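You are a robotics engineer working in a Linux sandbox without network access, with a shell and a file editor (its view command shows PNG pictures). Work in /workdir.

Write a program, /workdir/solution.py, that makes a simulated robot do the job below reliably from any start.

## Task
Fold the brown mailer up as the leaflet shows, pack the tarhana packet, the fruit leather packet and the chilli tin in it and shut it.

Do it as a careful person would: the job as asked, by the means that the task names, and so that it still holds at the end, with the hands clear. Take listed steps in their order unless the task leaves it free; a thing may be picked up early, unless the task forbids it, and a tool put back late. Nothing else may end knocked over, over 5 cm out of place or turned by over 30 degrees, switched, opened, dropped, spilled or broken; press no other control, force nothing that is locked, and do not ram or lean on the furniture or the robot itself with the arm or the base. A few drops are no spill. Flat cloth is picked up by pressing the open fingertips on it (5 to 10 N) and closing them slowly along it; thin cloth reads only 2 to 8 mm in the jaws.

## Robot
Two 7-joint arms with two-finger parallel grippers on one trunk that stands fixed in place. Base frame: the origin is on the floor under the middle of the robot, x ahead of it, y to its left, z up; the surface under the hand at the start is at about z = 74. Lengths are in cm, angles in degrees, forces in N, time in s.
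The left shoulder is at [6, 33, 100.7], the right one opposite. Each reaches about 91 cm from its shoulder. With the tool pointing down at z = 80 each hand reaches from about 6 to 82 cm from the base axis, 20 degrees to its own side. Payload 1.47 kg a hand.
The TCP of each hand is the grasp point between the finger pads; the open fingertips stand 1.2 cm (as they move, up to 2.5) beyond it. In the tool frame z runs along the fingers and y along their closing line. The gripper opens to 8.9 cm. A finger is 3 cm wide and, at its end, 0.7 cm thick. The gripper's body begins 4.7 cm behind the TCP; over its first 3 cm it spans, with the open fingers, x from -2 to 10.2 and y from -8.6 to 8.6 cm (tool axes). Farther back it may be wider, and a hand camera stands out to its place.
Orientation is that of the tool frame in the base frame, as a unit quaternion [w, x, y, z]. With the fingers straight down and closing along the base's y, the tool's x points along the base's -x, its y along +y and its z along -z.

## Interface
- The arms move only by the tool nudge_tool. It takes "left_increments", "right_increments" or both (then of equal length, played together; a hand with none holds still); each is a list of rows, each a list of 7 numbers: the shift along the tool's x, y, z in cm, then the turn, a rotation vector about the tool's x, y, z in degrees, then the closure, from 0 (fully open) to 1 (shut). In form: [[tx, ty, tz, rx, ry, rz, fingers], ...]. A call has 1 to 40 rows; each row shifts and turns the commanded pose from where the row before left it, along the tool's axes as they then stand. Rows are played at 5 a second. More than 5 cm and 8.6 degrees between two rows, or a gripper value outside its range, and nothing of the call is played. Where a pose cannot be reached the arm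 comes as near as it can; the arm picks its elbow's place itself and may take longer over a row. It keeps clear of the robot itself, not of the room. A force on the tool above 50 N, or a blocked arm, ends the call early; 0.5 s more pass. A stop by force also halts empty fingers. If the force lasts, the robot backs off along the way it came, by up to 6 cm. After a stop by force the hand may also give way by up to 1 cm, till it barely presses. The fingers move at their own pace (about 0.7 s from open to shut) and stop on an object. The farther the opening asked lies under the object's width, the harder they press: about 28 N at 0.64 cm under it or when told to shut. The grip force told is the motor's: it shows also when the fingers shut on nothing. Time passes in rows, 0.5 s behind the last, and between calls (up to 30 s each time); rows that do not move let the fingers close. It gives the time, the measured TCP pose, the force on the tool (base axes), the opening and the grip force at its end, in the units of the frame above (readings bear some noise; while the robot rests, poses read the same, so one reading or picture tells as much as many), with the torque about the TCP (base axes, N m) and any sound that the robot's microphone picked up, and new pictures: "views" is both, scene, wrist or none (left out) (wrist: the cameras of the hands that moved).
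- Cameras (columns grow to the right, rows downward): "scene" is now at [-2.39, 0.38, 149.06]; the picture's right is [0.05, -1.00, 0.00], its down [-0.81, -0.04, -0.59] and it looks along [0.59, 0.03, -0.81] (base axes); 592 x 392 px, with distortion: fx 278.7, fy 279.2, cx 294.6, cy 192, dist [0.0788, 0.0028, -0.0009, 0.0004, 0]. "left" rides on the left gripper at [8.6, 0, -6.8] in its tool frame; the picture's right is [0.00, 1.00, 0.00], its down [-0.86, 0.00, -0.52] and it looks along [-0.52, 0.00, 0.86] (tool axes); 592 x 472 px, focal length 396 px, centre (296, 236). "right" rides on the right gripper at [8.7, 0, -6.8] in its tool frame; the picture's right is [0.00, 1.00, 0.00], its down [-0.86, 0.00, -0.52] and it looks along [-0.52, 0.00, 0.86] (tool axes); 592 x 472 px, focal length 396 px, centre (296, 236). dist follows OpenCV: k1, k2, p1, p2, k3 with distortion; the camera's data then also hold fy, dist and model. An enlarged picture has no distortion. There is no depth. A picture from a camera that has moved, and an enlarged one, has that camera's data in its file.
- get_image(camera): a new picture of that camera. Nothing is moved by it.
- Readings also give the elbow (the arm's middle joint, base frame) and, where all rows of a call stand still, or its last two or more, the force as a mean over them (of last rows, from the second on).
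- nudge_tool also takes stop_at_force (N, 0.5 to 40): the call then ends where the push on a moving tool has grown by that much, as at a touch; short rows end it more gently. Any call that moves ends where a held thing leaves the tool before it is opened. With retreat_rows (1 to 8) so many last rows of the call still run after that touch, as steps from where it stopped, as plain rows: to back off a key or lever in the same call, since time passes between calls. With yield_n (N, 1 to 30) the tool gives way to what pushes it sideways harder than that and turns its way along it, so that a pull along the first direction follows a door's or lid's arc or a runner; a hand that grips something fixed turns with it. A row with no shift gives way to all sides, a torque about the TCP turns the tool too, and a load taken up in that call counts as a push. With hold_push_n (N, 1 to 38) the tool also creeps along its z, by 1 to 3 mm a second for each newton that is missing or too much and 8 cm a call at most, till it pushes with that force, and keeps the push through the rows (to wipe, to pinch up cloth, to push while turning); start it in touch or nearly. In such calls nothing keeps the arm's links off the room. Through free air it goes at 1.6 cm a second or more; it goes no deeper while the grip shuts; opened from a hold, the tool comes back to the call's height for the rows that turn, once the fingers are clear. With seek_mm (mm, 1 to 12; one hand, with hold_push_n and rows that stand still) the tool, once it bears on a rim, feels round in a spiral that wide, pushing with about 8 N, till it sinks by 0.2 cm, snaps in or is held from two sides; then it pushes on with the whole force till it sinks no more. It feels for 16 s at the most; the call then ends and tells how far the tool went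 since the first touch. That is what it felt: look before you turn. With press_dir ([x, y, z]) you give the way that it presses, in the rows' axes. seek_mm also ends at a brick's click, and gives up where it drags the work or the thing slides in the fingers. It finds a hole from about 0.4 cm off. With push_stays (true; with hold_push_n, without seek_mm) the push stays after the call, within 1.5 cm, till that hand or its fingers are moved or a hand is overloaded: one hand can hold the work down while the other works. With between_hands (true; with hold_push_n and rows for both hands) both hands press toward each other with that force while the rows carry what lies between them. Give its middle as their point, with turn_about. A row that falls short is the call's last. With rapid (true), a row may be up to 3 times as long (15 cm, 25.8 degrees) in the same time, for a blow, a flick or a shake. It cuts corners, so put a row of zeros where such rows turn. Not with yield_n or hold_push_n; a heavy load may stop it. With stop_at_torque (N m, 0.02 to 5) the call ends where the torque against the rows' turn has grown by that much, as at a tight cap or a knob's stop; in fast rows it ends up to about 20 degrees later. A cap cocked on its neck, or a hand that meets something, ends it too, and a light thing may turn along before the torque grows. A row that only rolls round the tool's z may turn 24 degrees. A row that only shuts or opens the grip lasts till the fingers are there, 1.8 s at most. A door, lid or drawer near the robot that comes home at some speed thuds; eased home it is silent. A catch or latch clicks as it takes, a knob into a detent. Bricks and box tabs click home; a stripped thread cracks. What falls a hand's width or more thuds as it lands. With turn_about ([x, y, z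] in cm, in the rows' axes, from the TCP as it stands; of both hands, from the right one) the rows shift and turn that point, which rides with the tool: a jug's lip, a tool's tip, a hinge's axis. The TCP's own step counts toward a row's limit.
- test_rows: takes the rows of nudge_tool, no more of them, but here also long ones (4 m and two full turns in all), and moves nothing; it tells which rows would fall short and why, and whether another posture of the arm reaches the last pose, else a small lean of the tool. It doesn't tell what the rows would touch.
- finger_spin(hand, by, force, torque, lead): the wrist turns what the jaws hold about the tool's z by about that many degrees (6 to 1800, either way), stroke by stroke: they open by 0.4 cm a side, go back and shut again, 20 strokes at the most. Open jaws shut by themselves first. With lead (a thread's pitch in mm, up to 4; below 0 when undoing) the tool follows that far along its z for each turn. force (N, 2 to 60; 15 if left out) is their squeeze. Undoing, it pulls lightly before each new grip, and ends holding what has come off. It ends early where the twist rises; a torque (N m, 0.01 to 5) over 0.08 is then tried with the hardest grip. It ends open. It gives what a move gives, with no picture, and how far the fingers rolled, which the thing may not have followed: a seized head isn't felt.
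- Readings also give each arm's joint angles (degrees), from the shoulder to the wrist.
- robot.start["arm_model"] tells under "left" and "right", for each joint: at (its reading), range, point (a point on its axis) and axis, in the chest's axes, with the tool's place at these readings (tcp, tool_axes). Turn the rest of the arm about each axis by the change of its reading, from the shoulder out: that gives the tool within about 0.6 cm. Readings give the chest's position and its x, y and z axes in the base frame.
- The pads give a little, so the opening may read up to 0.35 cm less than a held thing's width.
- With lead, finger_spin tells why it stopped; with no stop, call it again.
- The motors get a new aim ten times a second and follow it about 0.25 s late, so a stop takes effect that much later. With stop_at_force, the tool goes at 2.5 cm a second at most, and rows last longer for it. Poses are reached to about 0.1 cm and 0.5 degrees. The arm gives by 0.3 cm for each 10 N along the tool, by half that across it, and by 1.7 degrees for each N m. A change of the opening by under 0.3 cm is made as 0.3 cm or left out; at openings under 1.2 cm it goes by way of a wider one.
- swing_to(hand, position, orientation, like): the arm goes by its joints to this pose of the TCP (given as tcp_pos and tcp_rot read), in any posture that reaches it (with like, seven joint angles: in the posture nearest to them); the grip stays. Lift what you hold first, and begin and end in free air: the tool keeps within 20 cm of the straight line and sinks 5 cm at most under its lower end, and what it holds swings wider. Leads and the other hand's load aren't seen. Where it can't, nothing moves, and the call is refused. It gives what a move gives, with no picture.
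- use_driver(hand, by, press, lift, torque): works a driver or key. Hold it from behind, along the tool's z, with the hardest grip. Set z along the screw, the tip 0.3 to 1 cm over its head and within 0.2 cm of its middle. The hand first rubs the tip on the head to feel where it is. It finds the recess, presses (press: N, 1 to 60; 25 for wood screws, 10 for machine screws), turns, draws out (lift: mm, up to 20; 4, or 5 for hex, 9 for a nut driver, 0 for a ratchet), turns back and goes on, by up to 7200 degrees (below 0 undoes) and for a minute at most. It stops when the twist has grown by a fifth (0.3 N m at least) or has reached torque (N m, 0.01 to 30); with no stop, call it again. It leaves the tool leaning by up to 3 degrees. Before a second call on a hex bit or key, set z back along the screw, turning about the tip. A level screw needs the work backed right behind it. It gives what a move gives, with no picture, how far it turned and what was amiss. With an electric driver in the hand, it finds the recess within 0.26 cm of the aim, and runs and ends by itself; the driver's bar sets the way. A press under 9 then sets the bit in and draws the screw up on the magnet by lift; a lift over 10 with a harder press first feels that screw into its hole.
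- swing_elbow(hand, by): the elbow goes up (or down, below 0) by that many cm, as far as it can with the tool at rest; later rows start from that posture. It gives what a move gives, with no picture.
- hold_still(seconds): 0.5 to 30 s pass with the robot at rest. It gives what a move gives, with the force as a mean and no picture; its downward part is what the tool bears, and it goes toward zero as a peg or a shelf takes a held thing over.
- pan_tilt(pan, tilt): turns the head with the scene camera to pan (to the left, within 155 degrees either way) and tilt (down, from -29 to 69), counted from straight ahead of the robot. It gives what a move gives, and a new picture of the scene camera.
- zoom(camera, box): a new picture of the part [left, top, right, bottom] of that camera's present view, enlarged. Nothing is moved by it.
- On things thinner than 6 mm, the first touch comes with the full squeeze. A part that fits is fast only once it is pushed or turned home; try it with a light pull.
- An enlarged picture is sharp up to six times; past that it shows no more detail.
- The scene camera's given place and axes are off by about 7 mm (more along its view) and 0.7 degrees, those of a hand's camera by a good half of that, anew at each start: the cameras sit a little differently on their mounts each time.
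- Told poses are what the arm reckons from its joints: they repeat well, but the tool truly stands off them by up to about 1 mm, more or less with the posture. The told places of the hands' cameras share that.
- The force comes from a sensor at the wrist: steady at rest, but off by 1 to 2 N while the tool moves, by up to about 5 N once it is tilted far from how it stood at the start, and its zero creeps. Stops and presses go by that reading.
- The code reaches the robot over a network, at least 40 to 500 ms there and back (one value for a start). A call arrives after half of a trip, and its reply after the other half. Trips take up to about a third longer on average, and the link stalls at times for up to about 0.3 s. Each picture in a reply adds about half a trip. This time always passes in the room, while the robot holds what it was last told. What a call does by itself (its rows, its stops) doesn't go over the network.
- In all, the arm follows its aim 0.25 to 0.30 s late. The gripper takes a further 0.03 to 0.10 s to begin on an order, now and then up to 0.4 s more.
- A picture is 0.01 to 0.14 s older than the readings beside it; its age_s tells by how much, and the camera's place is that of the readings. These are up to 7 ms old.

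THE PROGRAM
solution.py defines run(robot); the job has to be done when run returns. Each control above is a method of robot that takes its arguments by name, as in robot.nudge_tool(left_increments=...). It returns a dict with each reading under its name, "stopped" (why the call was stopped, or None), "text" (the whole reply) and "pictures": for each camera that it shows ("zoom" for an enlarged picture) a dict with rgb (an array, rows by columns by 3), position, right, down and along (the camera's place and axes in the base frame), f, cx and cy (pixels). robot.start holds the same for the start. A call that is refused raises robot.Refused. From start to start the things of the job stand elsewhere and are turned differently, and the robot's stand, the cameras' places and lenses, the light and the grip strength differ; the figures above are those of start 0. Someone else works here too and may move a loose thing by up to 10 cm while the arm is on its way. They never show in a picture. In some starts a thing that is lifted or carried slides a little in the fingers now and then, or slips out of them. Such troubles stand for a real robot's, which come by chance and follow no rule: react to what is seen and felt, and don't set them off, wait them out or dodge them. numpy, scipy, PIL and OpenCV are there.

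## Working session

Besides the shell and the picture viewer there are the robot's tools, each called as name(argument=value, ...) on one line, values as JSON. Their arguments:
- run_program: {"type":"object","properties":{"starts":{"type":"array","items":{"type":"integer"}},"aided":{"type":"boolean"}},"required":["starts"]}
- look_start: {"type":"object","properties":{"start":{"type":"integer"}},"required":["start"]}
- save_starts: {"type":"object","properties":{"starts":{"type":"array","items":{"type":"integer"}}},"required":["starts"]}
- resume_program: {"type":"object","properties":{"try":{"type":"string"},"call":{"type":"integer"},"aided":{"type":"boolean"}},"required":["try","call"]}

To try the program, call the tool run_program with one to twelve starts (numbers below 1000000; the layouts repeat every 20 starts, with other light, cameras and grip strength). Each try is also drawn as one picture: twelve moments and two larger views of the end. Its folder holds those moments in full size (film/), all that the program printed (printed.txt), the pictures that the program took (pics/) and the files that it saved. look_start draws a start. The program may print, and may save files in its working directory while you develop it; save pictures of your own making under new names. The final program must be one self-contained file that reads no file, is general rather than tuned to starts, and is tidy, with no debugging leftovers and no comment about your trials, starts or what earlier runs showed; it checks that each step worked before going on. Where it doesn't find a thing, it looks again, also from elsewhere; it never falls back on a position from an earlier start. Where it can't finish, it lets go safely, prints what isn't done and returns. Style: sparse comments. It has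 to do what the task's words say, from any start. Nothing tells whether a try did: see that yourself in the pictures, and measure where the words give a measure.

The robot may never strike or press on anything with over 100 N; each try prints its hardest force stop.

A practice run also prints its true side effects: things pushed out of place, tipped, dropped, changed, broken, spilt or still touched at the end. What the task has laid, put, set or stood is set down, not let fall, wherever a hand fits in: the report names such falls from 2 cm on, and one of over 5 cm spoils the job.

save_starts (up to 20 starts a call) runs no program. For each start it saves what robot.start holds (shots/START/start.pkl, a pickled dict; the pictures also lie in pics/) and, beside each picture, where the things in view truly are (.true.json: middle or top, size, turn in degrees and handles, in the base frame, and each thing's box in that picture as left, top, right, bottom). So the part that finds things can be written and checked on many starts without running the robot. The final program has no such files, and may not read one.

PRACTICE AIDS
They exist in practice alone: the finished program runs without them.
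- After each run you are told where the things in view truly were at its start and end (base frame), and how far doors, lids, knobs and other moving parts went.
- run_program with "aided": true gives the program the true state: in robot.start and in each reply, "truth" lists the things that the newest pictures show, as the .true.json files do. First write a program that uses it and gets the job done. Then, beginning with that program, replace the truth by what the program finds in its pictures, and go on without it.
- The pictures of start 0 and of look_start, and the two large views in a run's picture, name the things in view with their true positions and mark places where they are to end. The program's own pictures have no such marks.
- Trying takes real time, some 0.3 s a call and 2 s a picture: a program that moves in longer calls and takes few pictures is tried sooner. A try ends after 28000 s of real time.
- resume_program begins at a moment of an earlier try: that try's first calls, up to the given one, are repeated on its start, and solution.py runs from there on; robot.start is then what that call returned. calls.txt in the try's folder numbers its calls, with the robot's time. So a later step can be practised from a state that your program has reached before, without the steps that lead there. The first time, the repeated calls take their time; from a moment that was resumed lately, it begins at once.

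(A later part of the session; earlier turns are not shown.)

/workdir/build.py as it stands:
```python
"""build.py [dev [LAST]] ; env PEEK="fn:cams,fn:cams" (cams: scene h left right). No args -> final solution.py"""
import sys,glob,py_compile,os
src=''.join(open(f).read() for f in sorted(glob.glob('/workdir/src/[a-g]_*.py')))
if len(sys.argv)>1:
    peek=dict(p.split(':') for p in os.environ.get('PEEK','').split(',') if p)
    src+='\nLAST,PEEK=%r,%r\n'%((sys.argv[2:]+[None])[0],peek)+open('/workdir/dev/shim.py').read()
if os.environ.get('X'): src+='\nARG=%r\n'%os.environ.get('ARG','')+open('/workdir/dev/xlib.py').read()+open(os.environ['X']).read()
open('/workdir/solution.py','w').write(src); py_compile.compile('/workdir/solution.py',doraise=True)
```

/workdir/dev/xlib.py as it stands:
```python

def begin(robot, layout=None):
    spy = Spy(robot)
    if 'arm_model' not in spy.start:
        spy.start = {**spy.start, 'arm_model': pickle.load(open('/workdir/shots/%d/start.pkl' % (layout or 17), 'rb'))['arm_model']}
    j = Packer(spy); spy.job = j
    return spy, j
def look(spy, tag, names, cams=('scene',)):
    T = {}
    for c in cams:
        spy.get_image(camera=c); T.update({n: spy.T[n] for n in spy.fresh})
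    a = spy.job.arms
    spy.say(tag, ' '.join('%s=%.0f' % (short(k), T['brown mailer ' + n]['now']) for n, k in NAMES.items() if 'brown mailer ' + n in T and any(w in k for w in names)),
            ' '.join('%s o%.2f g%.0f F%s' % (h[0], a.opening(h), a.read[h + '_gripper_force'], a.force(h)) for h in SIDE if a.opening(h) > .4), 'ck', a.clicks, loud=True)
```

resume_program(try="057_start212", call=292, aided=true)

```text
start 212: the program ran to its end; ended at 1021 s after 215 calls; force stops 0; side effects: none; picture: runs/066_start212/film.png
truly, at the start (base frame, cm): brown mailer middle [56.4, -12.8, 74.1], turned -153.0 degrees; tarhana packet middle [69.7, 14.5, 75.4], turned -177.0 degrees; brown mailer inside top [56.5, -13.2, 74.3], turned -153.0 degrees; fruit leather packet middle [52.9, 24.4, 75.0], turned -66.0 degrees; chilli tin middle [49.7, -45.9, 75.5], turned -147.0 degrees; brown mailer right inner wall middle [40.2, -21.2, 74.1], turned to 0.0 degrees (shut 90.0, open 0.0); brown mailer right wall top middle [42.9, -19.8, 74.1], turned to 0.0 degrees (shut 90.0, open 0.0); brown mailer right outer wall middle [45.6, -18.4, 74.1], turned to 0.0 degrees (shut 90.0, open 0.0); brown mailer right back ear middle [50.0, -26.0, 74.1], turned to 0.0 degrees (shut 90.0, open 0.0); brown mailer front wall middle [52.3, -4.9, 74.1], turned to 0.0 degrees (shut 90.0, open 0.0); brown mailer right front ear middle [41.9, -10.4, 74.1], turned to -0.0 degrees (shut 90.0, open 0.0); brown mailer left front ear middle [62.7, 0.4, 74.1], turned to -0.0 degrees (shut 90.0, open 0.0); brown mailer right lid wing middle [55.5, -33.3, 74.1], turned to 0.0 degrees (shut 90.0, open 0.0); brown mailer back wall middle [60.5, -20.7, 74.1], turned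 to -0.0 degrees (shut 90.0, open 0.0); brown mailer lid middle [64.5, -28.5, 74.1], turned to -0.0 degrees (shut 90.0, open 0.0); brown mailer left outer wall middle [67.1, -7.2, 74.1], turned to 0.0 degrees (shut 90.0, open 0.0)
truly, at the end (base frame, cm): brown mailer middle [46.6, -0.1, 74.1], turned -90.0 degrees; tarhana packet middle [47.3, 2.2, 75.7], turned -180.0 degrees; brown mailer inside top [47.0, -0.1, 74.3], turned -90.0 degrees; fruit leather packet middle [47.3, 2.2, 78.1], turned 0.0 degrees; chilli tin middle [43.8, -4.5, 75.8], turned 45.0 degrees; brown mailer right lid wing middle [53.0, -10.3, 85.8], turned to 0.9 degrees (shut 90.0, open 0.0); brown mailer left lid wing middle [53.1, 10.1, 85.8], turned to 0.0 degrees (shut 90.0, open 0.0); brown mailer right wall top middle [46.6, -9.1, 79.7], turned to 85.4 degrees (shut 90.0, open 0.0); brown mailer left wall top middle [46.6, 9.0, 79.7], turned to 88.6 degrees (shut 90.0, open 0.0); brown mailer tuck flap middle [53.3, -0.1, 94.0], turned to 0.0 degrees (shut 90.0, open 0.0); brown mailer right outer wall middle [46.6, -9.4, 76.9], turned to 89.5 degrees (shut 90.0, open 0.0); brown mailer left outer wall middle [46.6, 9.3, 76.9], turned to 89.5 degrees (shut 90.0, open 0.0); brown mailer right front ear middle [43.1, -9.1, 76.8], turned to 89.5 degrees (shut 90.0, open 0.0); brown mailer left front ear middle [43.2, 9.0, 76.8], turned to 89.5 degrees (shut 90.0, open 0.0); brown mailer right inner wall middle [46.6, -8.7, 77.0], turned to 93.9 degrees (shut 90.0, open 0.0); brown mailer left inner wall middle [46.6, 8.6, 77.0], turned to 90.6 degrees (shut 90.0, open 0.0)
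truly, parts that move: brown mailer right inner wall turns from 90 (shut) to 0 (open) degrees: 0 at the start, 0 to 109.8 on the way, 93.9 at the end; brown mailer right wall top turns from 90 (shut) to 0 (open) degrees: 0 at the start, 0 to 98.4 on the way, 85.4 at the end; brown mailer right outer wall turns from 90 (shut) to 0 (open) degrees: 0 at the start, 0 to 90.5 on the way, 89.5 at the end; brown mailer right back ear turns from 90 (shut) to 0 (open) degrees: 0 at the start, -61.3 to 145.6 on the way, 89.5 at the end; brown mailer front wall turns from 90 (shut) to 0 (open) degrees: 0 at the start, 0 to 139 on the way, 89.5 at the end; brown mailer right front ear turns from 90 (shut) to 0 (open) degrees: -0 at the start, -9.2 to 146.4 on the way, 89.5 at the end; brown mailer left front ear turns from 90 (shut) to 0 (open) degrees: -0 at the start, -9.2 to 153.5 on the way, 89.5 at the end; brown mailer right lid wing turns from 90 (shut) to 0 (open) degrees: 0 at the start, 0 to 12.1 on the way, 0.9 at the end
[35 684s] packed chill [ 4.6 -3.1  0. ] [ 4.5 -2.8  1.8 45.   0. ]
[54 720s] FAILED pack tarhana packet Stuck('the tarhana packet slipped out of the fingers') check_load:861
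[61 732s] packed tarha None [-15.   -0.2   1.4  -2.  180. ]
[116 843s] packed tarha [-2.4  0.8  0. ] [ -2.3   0.7   1.7   1.  180. ]
[137 881s] FAILED pack fruit leather packet Stuck('the fruit leather packet slipped out of the fingers') check_load:861
[144 890s] packed fruit None [-13.3  -0.8   1.    0.  180. ]
[165 928s] FAILED pack fruit leather packet Stuck('the fruit leather packet slipped out of the fingers') fetch:1380/make_way:1372/park:919/check_load:861
[172 939s] packed fruit None [-31.9   0.3   1.    5.  180. ]
[215 1020s] packed fruit [-2.  -0.2  5. ] [ -2.3   0.7   4.1   0.  180. ]
[215 1020s] END pack fruit leather packet
```

```bash
cd /workdir && python3 build.py && wc -l solution.py && awk 'length>120' solution.py | wc -l && python3 -m pyflakes solution.py
```

```text
1607 solution.py
0
python3.13: No module named pyflakes
```

```bash
cd /workdir && sed -n 1,520p solution.py
```

```text
"""Folds the roll-end mailer, packs it and shuts it."""
import re
from functools import partial

import cv2
import numpy as np
from scipy.optimize import least_squares
from scipy.spatial.transform import Rotation

TABLE = 74.0
CARD = 0.3
SIDE = {'left': -1, 'right': 1}
OTHER = {'left': 'right', 'right': 'left'}
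X, Y, UP = np.eye(3)


class Stuck(Exception):
    pass


def vec(*values):
    return np.array(values, float)


def unit(v):
    return np.asarray(v, float) / np.linalg.norm(v)


def wrap(angle, period=360):
    return (angle + period / 2) % period - period / 2


def bearing(v):
    return np.degrees(np.arctan2(v[1], v[0]))


def rot(axis, angle):
    return cv2.Rodrigues(unit(axis) * np.radians(angle))[0]


def turn_between(R, S):
    return np.degrees(Rotation.from_matrix(R.T @ S).as_rotvec())


def orient(z, x):
    z = unit(z)
    x = unit(x - z * (x @ z))
    return np.column_stack([x, np.cross(z, x), z])


def lean(angle, way, camera):
    """Fingers down, their tips leading by `angle` along the level direction `way`."""
    a = np.radians(angle)
    return orient(np.sin(a) * unit(way) - np.cos(a) * UP, camera)


def placed(pose):
    return rot(UP, pose[2]), vec(pose[0], pose[1], TABLE)


# The mailer's own frame: u to its right, v toward the lid, w up; a pose is (x, y, direction of u).
def whole(half):
    return half + [(-u, v) for u, v in half[::-1]]


def blank_panels():
    """name: (parent, middle of the hinge, way out from it, length, half width, outline)"""
    ear = [(9, 6.35), (14.75, 6.35), (14.75, 9.95), (12.3, 11.25), (9, 11.5)]
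    panels = {
        'base': (None, (0, 0), (0, 1), 6.15, 9.32, whole([(9.32, -6.15), (9.32, 6.15)])),
        'front': ('base', (0, -6.15), (0, -1), 5.47, 9.0, whole([(0, -10.5), (1.1, -11.62), (9, -11.62), (9, -6.15)])),
        'back': ('base', (0, 6.15), (0, 1), 5.47, 9.0, whole([(9, 6.15), (9, 11.64)])),
        'lid': ('back', (0, 11.64), (0, 1), 11.97, 8.19, whole([(8.19, 11.64), (8.19, 23.61)])),
        'flap': ('lid', (0, 23.61), (0, 1), 4.8, 8.0,
                 whole([(7.7, 23.61), (7.7, 26.45), (7.43, 27.45), (6.7, 28.18), (5.7, 28.45)])),
    }
    sided = {
        'front ear': ('front', (9, -8.95), 5.7, 2.6, [(u, -v) for u, v in ear]),
        'back ear': ('back', (9, 8.95), 5.7, 2.6, ear),
        'outer': ('base', (9.32, 0), 5.51, 6.1, [(9.32, -6.2), (14.83, -6.2), (14.83, 6.2), (9.32, 6.2)]),
        'top': ('outer', (14.83, 0), .69, 6.0, [(14.83, -6), (15.52, -6), (15.52, 6), (14.83, 6)]),
        'inner': ('top', (15.52, 0), 5.43, 5.85,
                  [(15.52, -6), (20.95, -5.7), (20.95, -4.35), (21.2, -4.3), (21.2, -2), (20.95, -1.95),
                   (20.95, 1.95), (21.2, 2), (21.2, 4.3), (20.95, 4.35), (20.95, 5.7), (15.52, 6)]),
        'wing': ('lid', (8.19, 17.6), 4.6, 5.7,
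                 [(8.19, 11.7), (10, 12.7), (11, 14), (12.85, 16.9), (12.85, 21.5), (8.19, 23.1)]),
    }
    for hand, s in SIDE.items():
        for name, (parent, (u, v), length, half, outline) in sided.items():
            parent = hand + ' ' + parent if parent in sided else parent
            panels[hand + ' ' + name] = (parent, (s * u, v), (s, 0), length, half, [(s * a, b) for a, b in outline])
    return panels


PANELS = blank_panels()


def folded(angles):
    """Rotation and shift that take each panel from the flat blank to its folded place."""
    moves = {None: (np.eye(3), np.zeros(3))}
    for name, (parent, at, way, *_) in PANELS.items():
        R, t = moves[parent]
        if angles.get(name):
            p = vec(*at, CARD / 2)
            S = rot((way[1], -way[0], 0), angles[name])
            R, t = R @ S, R @ (p - S @ p) + t
        moves[name] = R, t
    return moves


def panel(name, angles):
    """Middle of the hinge, way out from it, way along it, normal of the inner face."""
    R, t = folded(angles)[name]
    at, way = PANELS[name][1:3]
    return R @ vec(*at, CARD / 2) + t, R @ vec(*way, 0), R @ vec(abs(way[1]), abs(way[0]), 0), R @ UP


def rim(outline, spacing=.5):
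    """Points round a flat outline, with their outward normals."""
    a = np.array(outline, float)
    b = np.roll(a, -1, 0)
    sign = np.sign((a[:, 0] * b[:, 1] - a[:, 1] * b[:, 0]).sum())
    points, normals = [], []
    for p, q in zip(a, b):
        n = int(np.linalg.norm(q - p) / spacing)
        for f in (np.arange(n) + .5) / max(n, 1):
            points.append([*(p + f * (q - p)), 0])
            normals.append(sign * unit([q[1] - p[1], p[0] - q[0], 0]))
    return np.array(points), np.array(normals)


# Colours are log(R/G), log(B/G), counted from the table's, which takes out each camera's cast.
BROWN, TIN_LID = vec(.40, -.42), vec(.24, -.2)


class View:
    """One picture, with the running estimate of how its camera sits on its mount."""

    def __init__(self, picture, camera, mounts):
        self.data, self.camera, self.mounts = picture, camera, mounts
        rgb = cv2.GaussianBlur(picture['rgb'].astype(np.float32), (0, 0), .8) + 2
        self.size = rgb.shape[:2]
        colour = np.log(rgb[..., [0, 2]] / rgb[..., 1:2])
        lit = (rgb[..., 1] > 35) & (rgb.max(2) < 252)
        blue = (colour[..., 1] - colour[..., 0])[lit]
        near = abs(blue - np.percentile(blue, 97)) < .15
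        self.colour = colour - np.median(colour[lit][near], 0)
        self.light = np.log(rgb[..., 1] / np.median(rgb[..., 1][lit][near]))
        self.colour[(self.light > .55) & (self.like((0, 0)) < .2)] = TIN_LID  # glare
        self.table = self.like((0, 0)) < .13
        self.brown = self.like(BROWN) < .13

    def like(self, colour):
        return np.linalg.norm(self.colour - colour, axis=2)

    def frame(self, mount=None):
        mount = self.mounts[self.camera] if mount is None else mount
        R = np.column_stack([self.data[k] for k in ('right', 'down', 'along')])
        return self.data['position'] + R @ mount[:3], R @ cv2.Rodrigues(np.radians(mount[3:]))[0]

    def pixel(self, points, mount=None):
        eye, R = self.frame(mount)
        d = (points - eye) @ R
        z = np.maximum(d[..., 2], 1)
        x, y, c = d[..., 0] / z, d[..., 1] / z, self.data
        if c.get('dist') is not None:
            k1, k2, p1, p2, k3 = c['dist']
            r = x * x + y * y
            x, y = x * k + 2 * p1 * x * y + p2 * (r + 2 * x * x), y * k + p1 * (r + 2 * y * y) + 2 * p2 * x * y
        return np.stack([c['cx'] + c['f'] * x, c['cy'] + c.get('fy', c['f']) * y], -1)

    def sample(self, image, pixels, outside=0):
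        xy = pixels.astype(np.float32)
        return cv2.remap(image.astype(np.float32), xy[..., 0], xy[..., 1], cv2.INTER_LINEAR,
                         borderValue=(outside,) * 3)

    def scale(self, point):
        eye, R = self.frame()
        return self.data['f'] / ((point - eye) @ R[:, 2])

    def cover(self, faces):
        mask = np.zeros(self.size, np.uint8)
        for face in faces:
            cv2.fillPoly(mask, [np.clip(self.pixel(face) * 16, -1e6, 1e6).astype(np.int32)], 1, shift=4)
        return mask

    def plan(self, image, height=0):
        """The image as it lies on the map of the table."""
        return self.sample(image, self.pixel(MAP + UP * height))


CELL = .5
MAP = np.dstack(np.meshgrid(np.arange(10, 125, CELL), np.arange(-90, 90, CELL), [TABLE], indexing='ij'))


def cell(points):
    index = np.rint((np.asarray(points)[..., :2] - MAP[0, 0, :2]) / CELL).astype(int)
    return np.clip(index[..., 0], 0, MAP.shape[0] - 1), np.clip(index[..., 1], 0, MAP.shape[1] - 1)


class Mailer:
    """Shape of the mailer; its state is the pose, then the angles of the folds named in `free`."""
    contrast, extent = np.linalg.norm(BROWN), 80
    rims = {name: rim(p[5]) for name, p in PANELS.items()}

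    def __init__(self, angles=None, free=()):
        self.angles, self.free = dict(angles or {}), list(free)

    def moves(self, state):
        M, c = placed(state)
        moves = folded({**self.angles, **dict(zip(self.free, state[3:]))})
        return {name: (M @ moves[name][0], M @ moves[name][1] + c) for name in PANELS}

    def faces(self, state):
        return [np.array([(u, v, w) for u, v in PANELS[name][5]]) @ R.T + t
                for name, (R, t) in self.moves(state).items() for w in (0, CARD)]

    def edges(self, state, eye):
        """Points that may lie on the silhouette, with their tangents and outward ways."""
        out = []
        for name, (R, t) in self.moves(state).items():
            points, way = self.rims[name][0] @ R.T + t, self.rims[name][1] @ R.T
            sight = eye - points
            lift = CARD / 2 * (1 - np.sign((sight * way).sum(1)) * np.sign(sight @ R[:, 2]))
            out.append((points + lift[:, None] * R[:, 2], np.cross(way, R[:, 2]), way))
        return [np.vstack(part) for part in zip(*out)]

    def owns(self, colour):
        return np.linalg.norm(colour - BROWN, axis=-1) < .17

    def evidence(self, view):
        return view.brown * 1. - view.table


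class Item:
    """A packet or tin standing on the table; `hue` bounds the colour that tells it from the others."""
    contrast, extent = .3, 32

    def __init__(self, name, size, hue, least):
        self.name, (self.length, self.width, self.height), self.hue, self.least = name, size, hue, least
        self.round = self.length == self.width
        a = np.linspace(0, 2 * np.pi, 24, endpoint=False)
        shape = np.c_[np.cos(a), np.sin(a)] if self.round else vec((1, -1), (1, 1), (-1, 1), (-1, -1))
        self.outline = np.c_[shape * size[:2] / 2, np.zeros(len(shape))]
        self.rim = rim(self.outline[:, :2], .3)

    def faces(self, state):
        M, c = placed(state)
        foot = self.outline @ M.T + c
        top = foot + UP * self.height
        return [foot, top] + [np.array([foot[k - 1], foot[k], top[k], top[k - 1]]) for k in range(len(foot))]

    def edges(self, state, eye):
        M, c = placed(state)
        points, way = self.rim[0] @ M.T + c, self.rim[1] @ M.T
        return points + (((eye - points) * way).sum(1) < 0)[:, None] * UP * self.height, np.cross(way, UP), way

    def owns(self, colour):
        return np.linalg.norm(colour, axis=-1) > .17

    def tint(self, colour):
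        return (colour[..., 0] > self.hue[0]) & (colour[..., 1] > self.hue[1]) & (colour[..., 1] < self.hue[2])

    def evidence(self, view):
        others = np.any([item.tint(view.colour) for item in ITEMS if item is not self], 0)
        return np.select([self.tint(view.colour), view.table, others | view.brown], [2., -1., 0.], .6)


class Packed:
    """The top of an item that lies in the mailer, `level` above the table."""
    extent = 16

    def __init__(self, item, level):
        self.item, self.level = item, level

    def faces(self, state):
        return [self.item.faces(state)[1] + self.level * UP]

    def evidence(self, view):
        own = self.item.tint(view.colour) | (self.item.round & (view.like(TIN_LID) < .2) & ~view.table)
        return np.select([view.like(BROWN) < .08, own], [-.5, 1.], 0.)


LEATHER = Item('fruit leather packet', (9.5, 4., 2.), (.38, -.04, 1), .2)
TIN = Item('chilli tin', (5.2, 5.2, 3.), (.5, -.36, -.05), .02)
TARHANA = Item('tarhana packet', (9.5, 5.2, 2.8), (.53, -2, -.38), .2)
ITEMS = (LEATHER, TIN, TARHANA)


def find_edges(view, body, state, reach):
    """Where the body's silhouette truly meets the table in this view, within `reach` cm of its model."""
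    points, along, out = body.edges(state, view.frame()[0])
    at = view.pixel(points)
    normal = (view.pixel(points + .05 * along) - at)[:, ::-1] * (1, -1)
    normal /= np.linalg.norm(normal, axis=1, keepdims=True) + 1e-9
    normal *= np.sign(((view.pixel(points + .05 * out) - at) * normal).sum(1))[:, None]
    scale = view.scale(points.mean(0))
    band = int(np.clip(.3 * scale, 3, 6))
    beyond = at[:, None] + normal[:, None] * vec(2.5, band + 2)[:, None]
    index = np.flatnonzero(view.sample(view.cover(body.faces(state)), beyond, 1).max(1) < .1)
    if not len(index):
        return index, at[:0], at[:0], scale, 0
    at, normal, n = at[index], normal[index], int(reach * scale) + 2
    steps = np.arange(-n - band, n + band + 1.)
    colour = view.sample(view.colour, at[:, None] + normal[:, None] * steps[:, None], 9)
    apart = np.linalg.norm(colour, axis=2)
    level = np.minimum(apart / body.contrast, 1)

    def runs(values, start):
        return np.mean([values[:, band + k:band + k + 2 * n + 1] for k in range(start, start + band - 1)], 0)

    valid = (runs(apart, 2) < .14) & (runs(body.owns(colour), -band) > .6)
    fall = (runs(level, 1 - band) - runs(level, 1)) * valid
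    best = np.argmax(fall - .15 * abs(steps[band:-band]) / n, 1)
    rows = np.arange(len(index))
    window = level[rows[:, None], best[:, None] + np.arange(2 * band + 1)]
    high, low = window[:, :2].mean(1), window[:, -2:].mean(1)
    share = (window - low[:, None]) / np.maximum(high - low, .1)[:, None]
    offset = best - n - band - .5 + share.sum(1)
    good = fall[rows, best] > .4
    unhidden = (view.sample(view.table | view.brown, beyond[index])[:, 1] > .5) | good
    return index[good], (at + normal * offset[:, None])[good], normal[good], scale, max(unhidden.sum(), .5 * len(index))


def fit(body, state, views, spread, reaches=(1.5, .7, .35), calibrate=False):
    """Fits the state (and the cameras' mounts) to the silhouette; also gives the share of it that was found."""
    start, size, mounts = np.array(state, float), len(state), views[0].mounts
    cameras = sorted({view.camera for view in views}) if calibrate else []
    x = np.concatenate([start] + [mounts[c] for c in cameras])
    prior = np.r_[start, np.zeros(6 * len(cameras))]
    sigma = np.concatenate([spread] + [np.repeat([.7, .7] if c == 'scene' else [.4, .4], 3) for c in cameras])

    def mount(x, camera):
        return x[size + 6 * cameras.index(camera):][:6] if calibrate else None

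    def misses(x):
        return np.concatenate([
            ((view.pixel(body.edges(x[:size], view.frame()[0])[0][index], mount(x, view.camera)) - at)
             * normal).sum(1) / scale for view, (index, at, normal, scale, _) in zip(views, found)])

    for reach in reaches:
        found = [find_edges(view, body, x[:size], reach) for view in views]
        if sum(len(f[0]) for f in found) < 8:
            return start, 0.
        soft = reach / 5

        def residuals(x):
            d = misses(x) / soft
            return np.r_[np.sign(d) * np.sqrt(np.log1p(d * d)) * .4, (x - prior) / sigma]

        x = x + least_squares(lambda d: residuals(x + d - 1), np.ones(len(x)), diff_step=1e-3, max_nfev=12).x - 1
        for camera in cameras:
            mounts[camera] = mount(x, camera)
    return x[:size], (abs(misses(x)) < .3 + 1 / found[0][3]).sum() / sum(f[4] for f in found)


def search(view, body, state, turns, within=None):
    """Slides the body's shadow over the map, at each of these turns, to where it matches best."""
    seen = view.plan(body.evidence(view))
    eye, faces, best = view.frame()[0], body.faces(state), None
    centre, half = vec(*state[:2], TABLE), body.extent
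    allowed = np.ones(seen.shape, bool) if within is None else within
    for turn in turns:
        mask = np.zeros((2 * half + 1,) * 2, np.uint8)
        for face in faces:
            p = (face - centre) @ rot(UP, turn).T + centre
            p = eye + (p - eye) * ((eye[2] - TABLE) / (eye[2] - p[:, 2:]))
            cv2.fillPoly(mask, [np.rint((p - centre)[:, 1::-1] / CELL + half).astype(np.int32)], 1)
        pattern = 2. * mask - cv2.dilate(mask, np.ones((5, 5)))
        score = cv2.filter2D(seen, -1, pattern.astype(np.float32), borderType=cv2.BORDER_CONSTANT)
        at = np.unravel_index(np.where(allowed, score, -np.inf).argmax(), score.shape)
        if best is None or score[at] > best[0]:
            best = score[at], MAP[at][:2], turn
    return np.r_[best[1], wrap(state[2] + best[2]), state[3:]]


def judge(views, pose, options):
    """Of these sets of fold angles, the one whose silhouette fits best; the first one wins a near tie."""
    def wrong(angles):
        faces = Mailer(angles).faces(pose)
        return sum(np.where(view.cover(faces), view.table, view.brown).sum() / view.scale(placed(pose)[1]) ** 2
                   for view in views) - 2 * (angles is options[0])

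    return min(options, key=wrong)


def find_item(view, item, near, within):
    """Pose of the item in this view, or None."""
    state = vec(*near[:2], 0)
    for _ in range(2):
        state = search(view, item, state, [0] if item.round else range(0, 180, 10), within)
    state, share = fit(item, state, [view], [2, 2, 15], (1.2, .6, .4))
    inside = view.cover(item.faces(state)) > 0
    plain = item.round and view.camera != 'scene' and share > .8
    if share > .4 and view.table[inside].mean() < .25 and (plain or item.tint(view.colour[inside]).mean() > item.least):
        return state


WIDE = 8.9


def tip_depth(gap):
    """How far the fingertips stand beyond the TCP at this opening."""
    return np.sqrt(5.5 ** 2 - (gap / 2 - .89) ** 2) - 3


def shoulder(hand):
    return vec(6, -33 * SIDE[hand], TABLE)


def wait(rows):
    return [(None, None, None)] * rows


def grip(gap, rows=4):
    return [(None, None, gap)] + wait(rows)


class Arms:
    """Moves the hands through way points (TCP, tool axes, opening); None keeps a part as it is."""

    def __init__(self, robot):
        self.robot, self.read, self.clicks = robot, dict(robot.start), 0
        self.gap = {hand: min(self.opening(hand), WIDE) for hand in SIDE}
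        self.sync()

    def note(self, reply):
        self.read.update(reply)
        self.clicks += str(reply.get('heard')).count('click')
        return reply

    def pose(self, hand):
        w, x, y, z = self.read[hand + '_tcp_rot']
        return vec(*self.read[hand + '_tcp_pos']), Rotation.from_quat([x, y, z, w]).as_matrix()

    def opening(self, hand):
        return self.read[hand + '_opening']

    def force(self, hand):
        return vec(*self.read[hand + '_ft_force'])

    def joints(self, hand):
        return vec(*self.read[hand + '_joint angles'])

    def sync(self):
        self.aim = {hand: self.pose(hand) for hand in SIDE}

    def steps(self, hand, way, step, turn):
        (p, R), gap, out = self.aim[hand], self.gap[hand], []
        for point in way:
            q, S, g = (old if new is None else new for old, new in zip((p, R, gap), point))
            r = turn_between(R, S)
            n = max(1, int(np.ceil(max(np.linalg.norm(q - p) / step, np.linalg.norm(r) / turn) - 1e-6)))
            out += [(p + (q - p) * f, R @ cv2.Rodrigues(np.radians(r * f))[0], gap + (g - gap) * f)
                    for f in np.arange(1, n + 1) / n]
            p, R, gap = q, S, g
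        return out

    def play(self, ways, step=3., turn=8., spare=3, **options):
        """Runs the ways of one or both hands; gives the reason if a force stopped them."""
        paths = {hand: self.steps(hand, way, step, turn) for hand, way in ways.items()}
        count = max(map(len, paths.values()))
        for first in range(0, count, 40):
            rows, last = {}, min(first + 40, count) - 1
            for hand, path in paths.items():
                rows[hand + '_increments'] = []
                for k in range(first, last + 1):
                    (p, R), (q, S, gap) = self.aim[hand], path[min(k, len(path) - 1)]
                    closure = np.clip(1 - gap / WIDE, 0, 1)
                    rows[hand + '_increments'].append([*map(float, (*(R.T @ (q - p)), *turn_between(R, S), closure))])
                    self.aim[hand], self.gap[hand] = (q, S), gap
            aims = {hand: [(*self.aim[hand], None)] for hand in SIDE}
            stopped = self.note(self.robot.nudge_tool(**rows, **options))['stopped']
            short = [hand for hand in paths if self.lags(hand)]
            if stopped:
                self.sync()
                row = re.search(r'row (\d+)', stopped)
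                last = min(last, first + int(row.group(1)) - 1) if row else last
                self.gap.update({hand: path[min(last, len(path) - 1)][2] for hand, path in paths.items()})
                if 'left the tool' not in stopped or not spare:
                    return stopped
            elif short:
                self.aim.update({hand: self.pose(hand) for hand in short})
                if not spare:
                    raise Stuck('the %s hand fell short of its way' % short[0])
            if stopped or short:
                aims.update({hand: path[min(last, len(path) - 1):] for hand, path in paths.items()})
                return self.play(aims, min(step, 1.5) + .01, turn, spare - 1, **options)

    def lags(self, hand):
        """Whether the hand stands farther from its aim than the arm's give explains."""
        (p, R), (q, S) = self.aim[hand], self.pose(hand)
        return (np.linalg.norm(p - q) > .7 + np.linalg.norm(self.force(hand)) / 18
                or np.linalg.norm(turn_between(R, S)) > 6)

    def move(self, hand, *way, **options):
        stopped = self.play({hand: way}, **options)
        if stopped and 'stop_at_force' not in options:
            raise Stuck('the %s hand stopped: %s' % (hand, stopped))
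        return stopped

    def shift(self, hand, by, rows=0, **options):
        return self.move(hand, (self.aim[hand][0] + by, None, None), *wait(rows), **options)

    def rest(self, seconds):
        self.note(self.robot.hold_still(seconds=seconds))

    def chain(self, hand, angles):
        model, R, t = self.robot.start['arm_model'][hand], np.eye(3), vec(*self.robot.start['chest position'])
        points, axes = [], []
        for angle, at, point, axis in zip(angles, model['at'], np.array(model['point']), np.array(model['axis'])):
            points.append(R @ point + t)
            axes.append(R @ axis)
            S = rot(axis, angle - at)
            R, t = R @ S, R @ (point - S @ point) + t
        return R @ model['tcp'] + t, R @ np.array(model['tool_axes']).T, np.array(points), np.array(axes)

    def posture(self, hand, p, R, rolls=(-120, 0, 120)):
        """Joint angles, with the elbow up and clear of their limits, that reach this pose; else None."""
```

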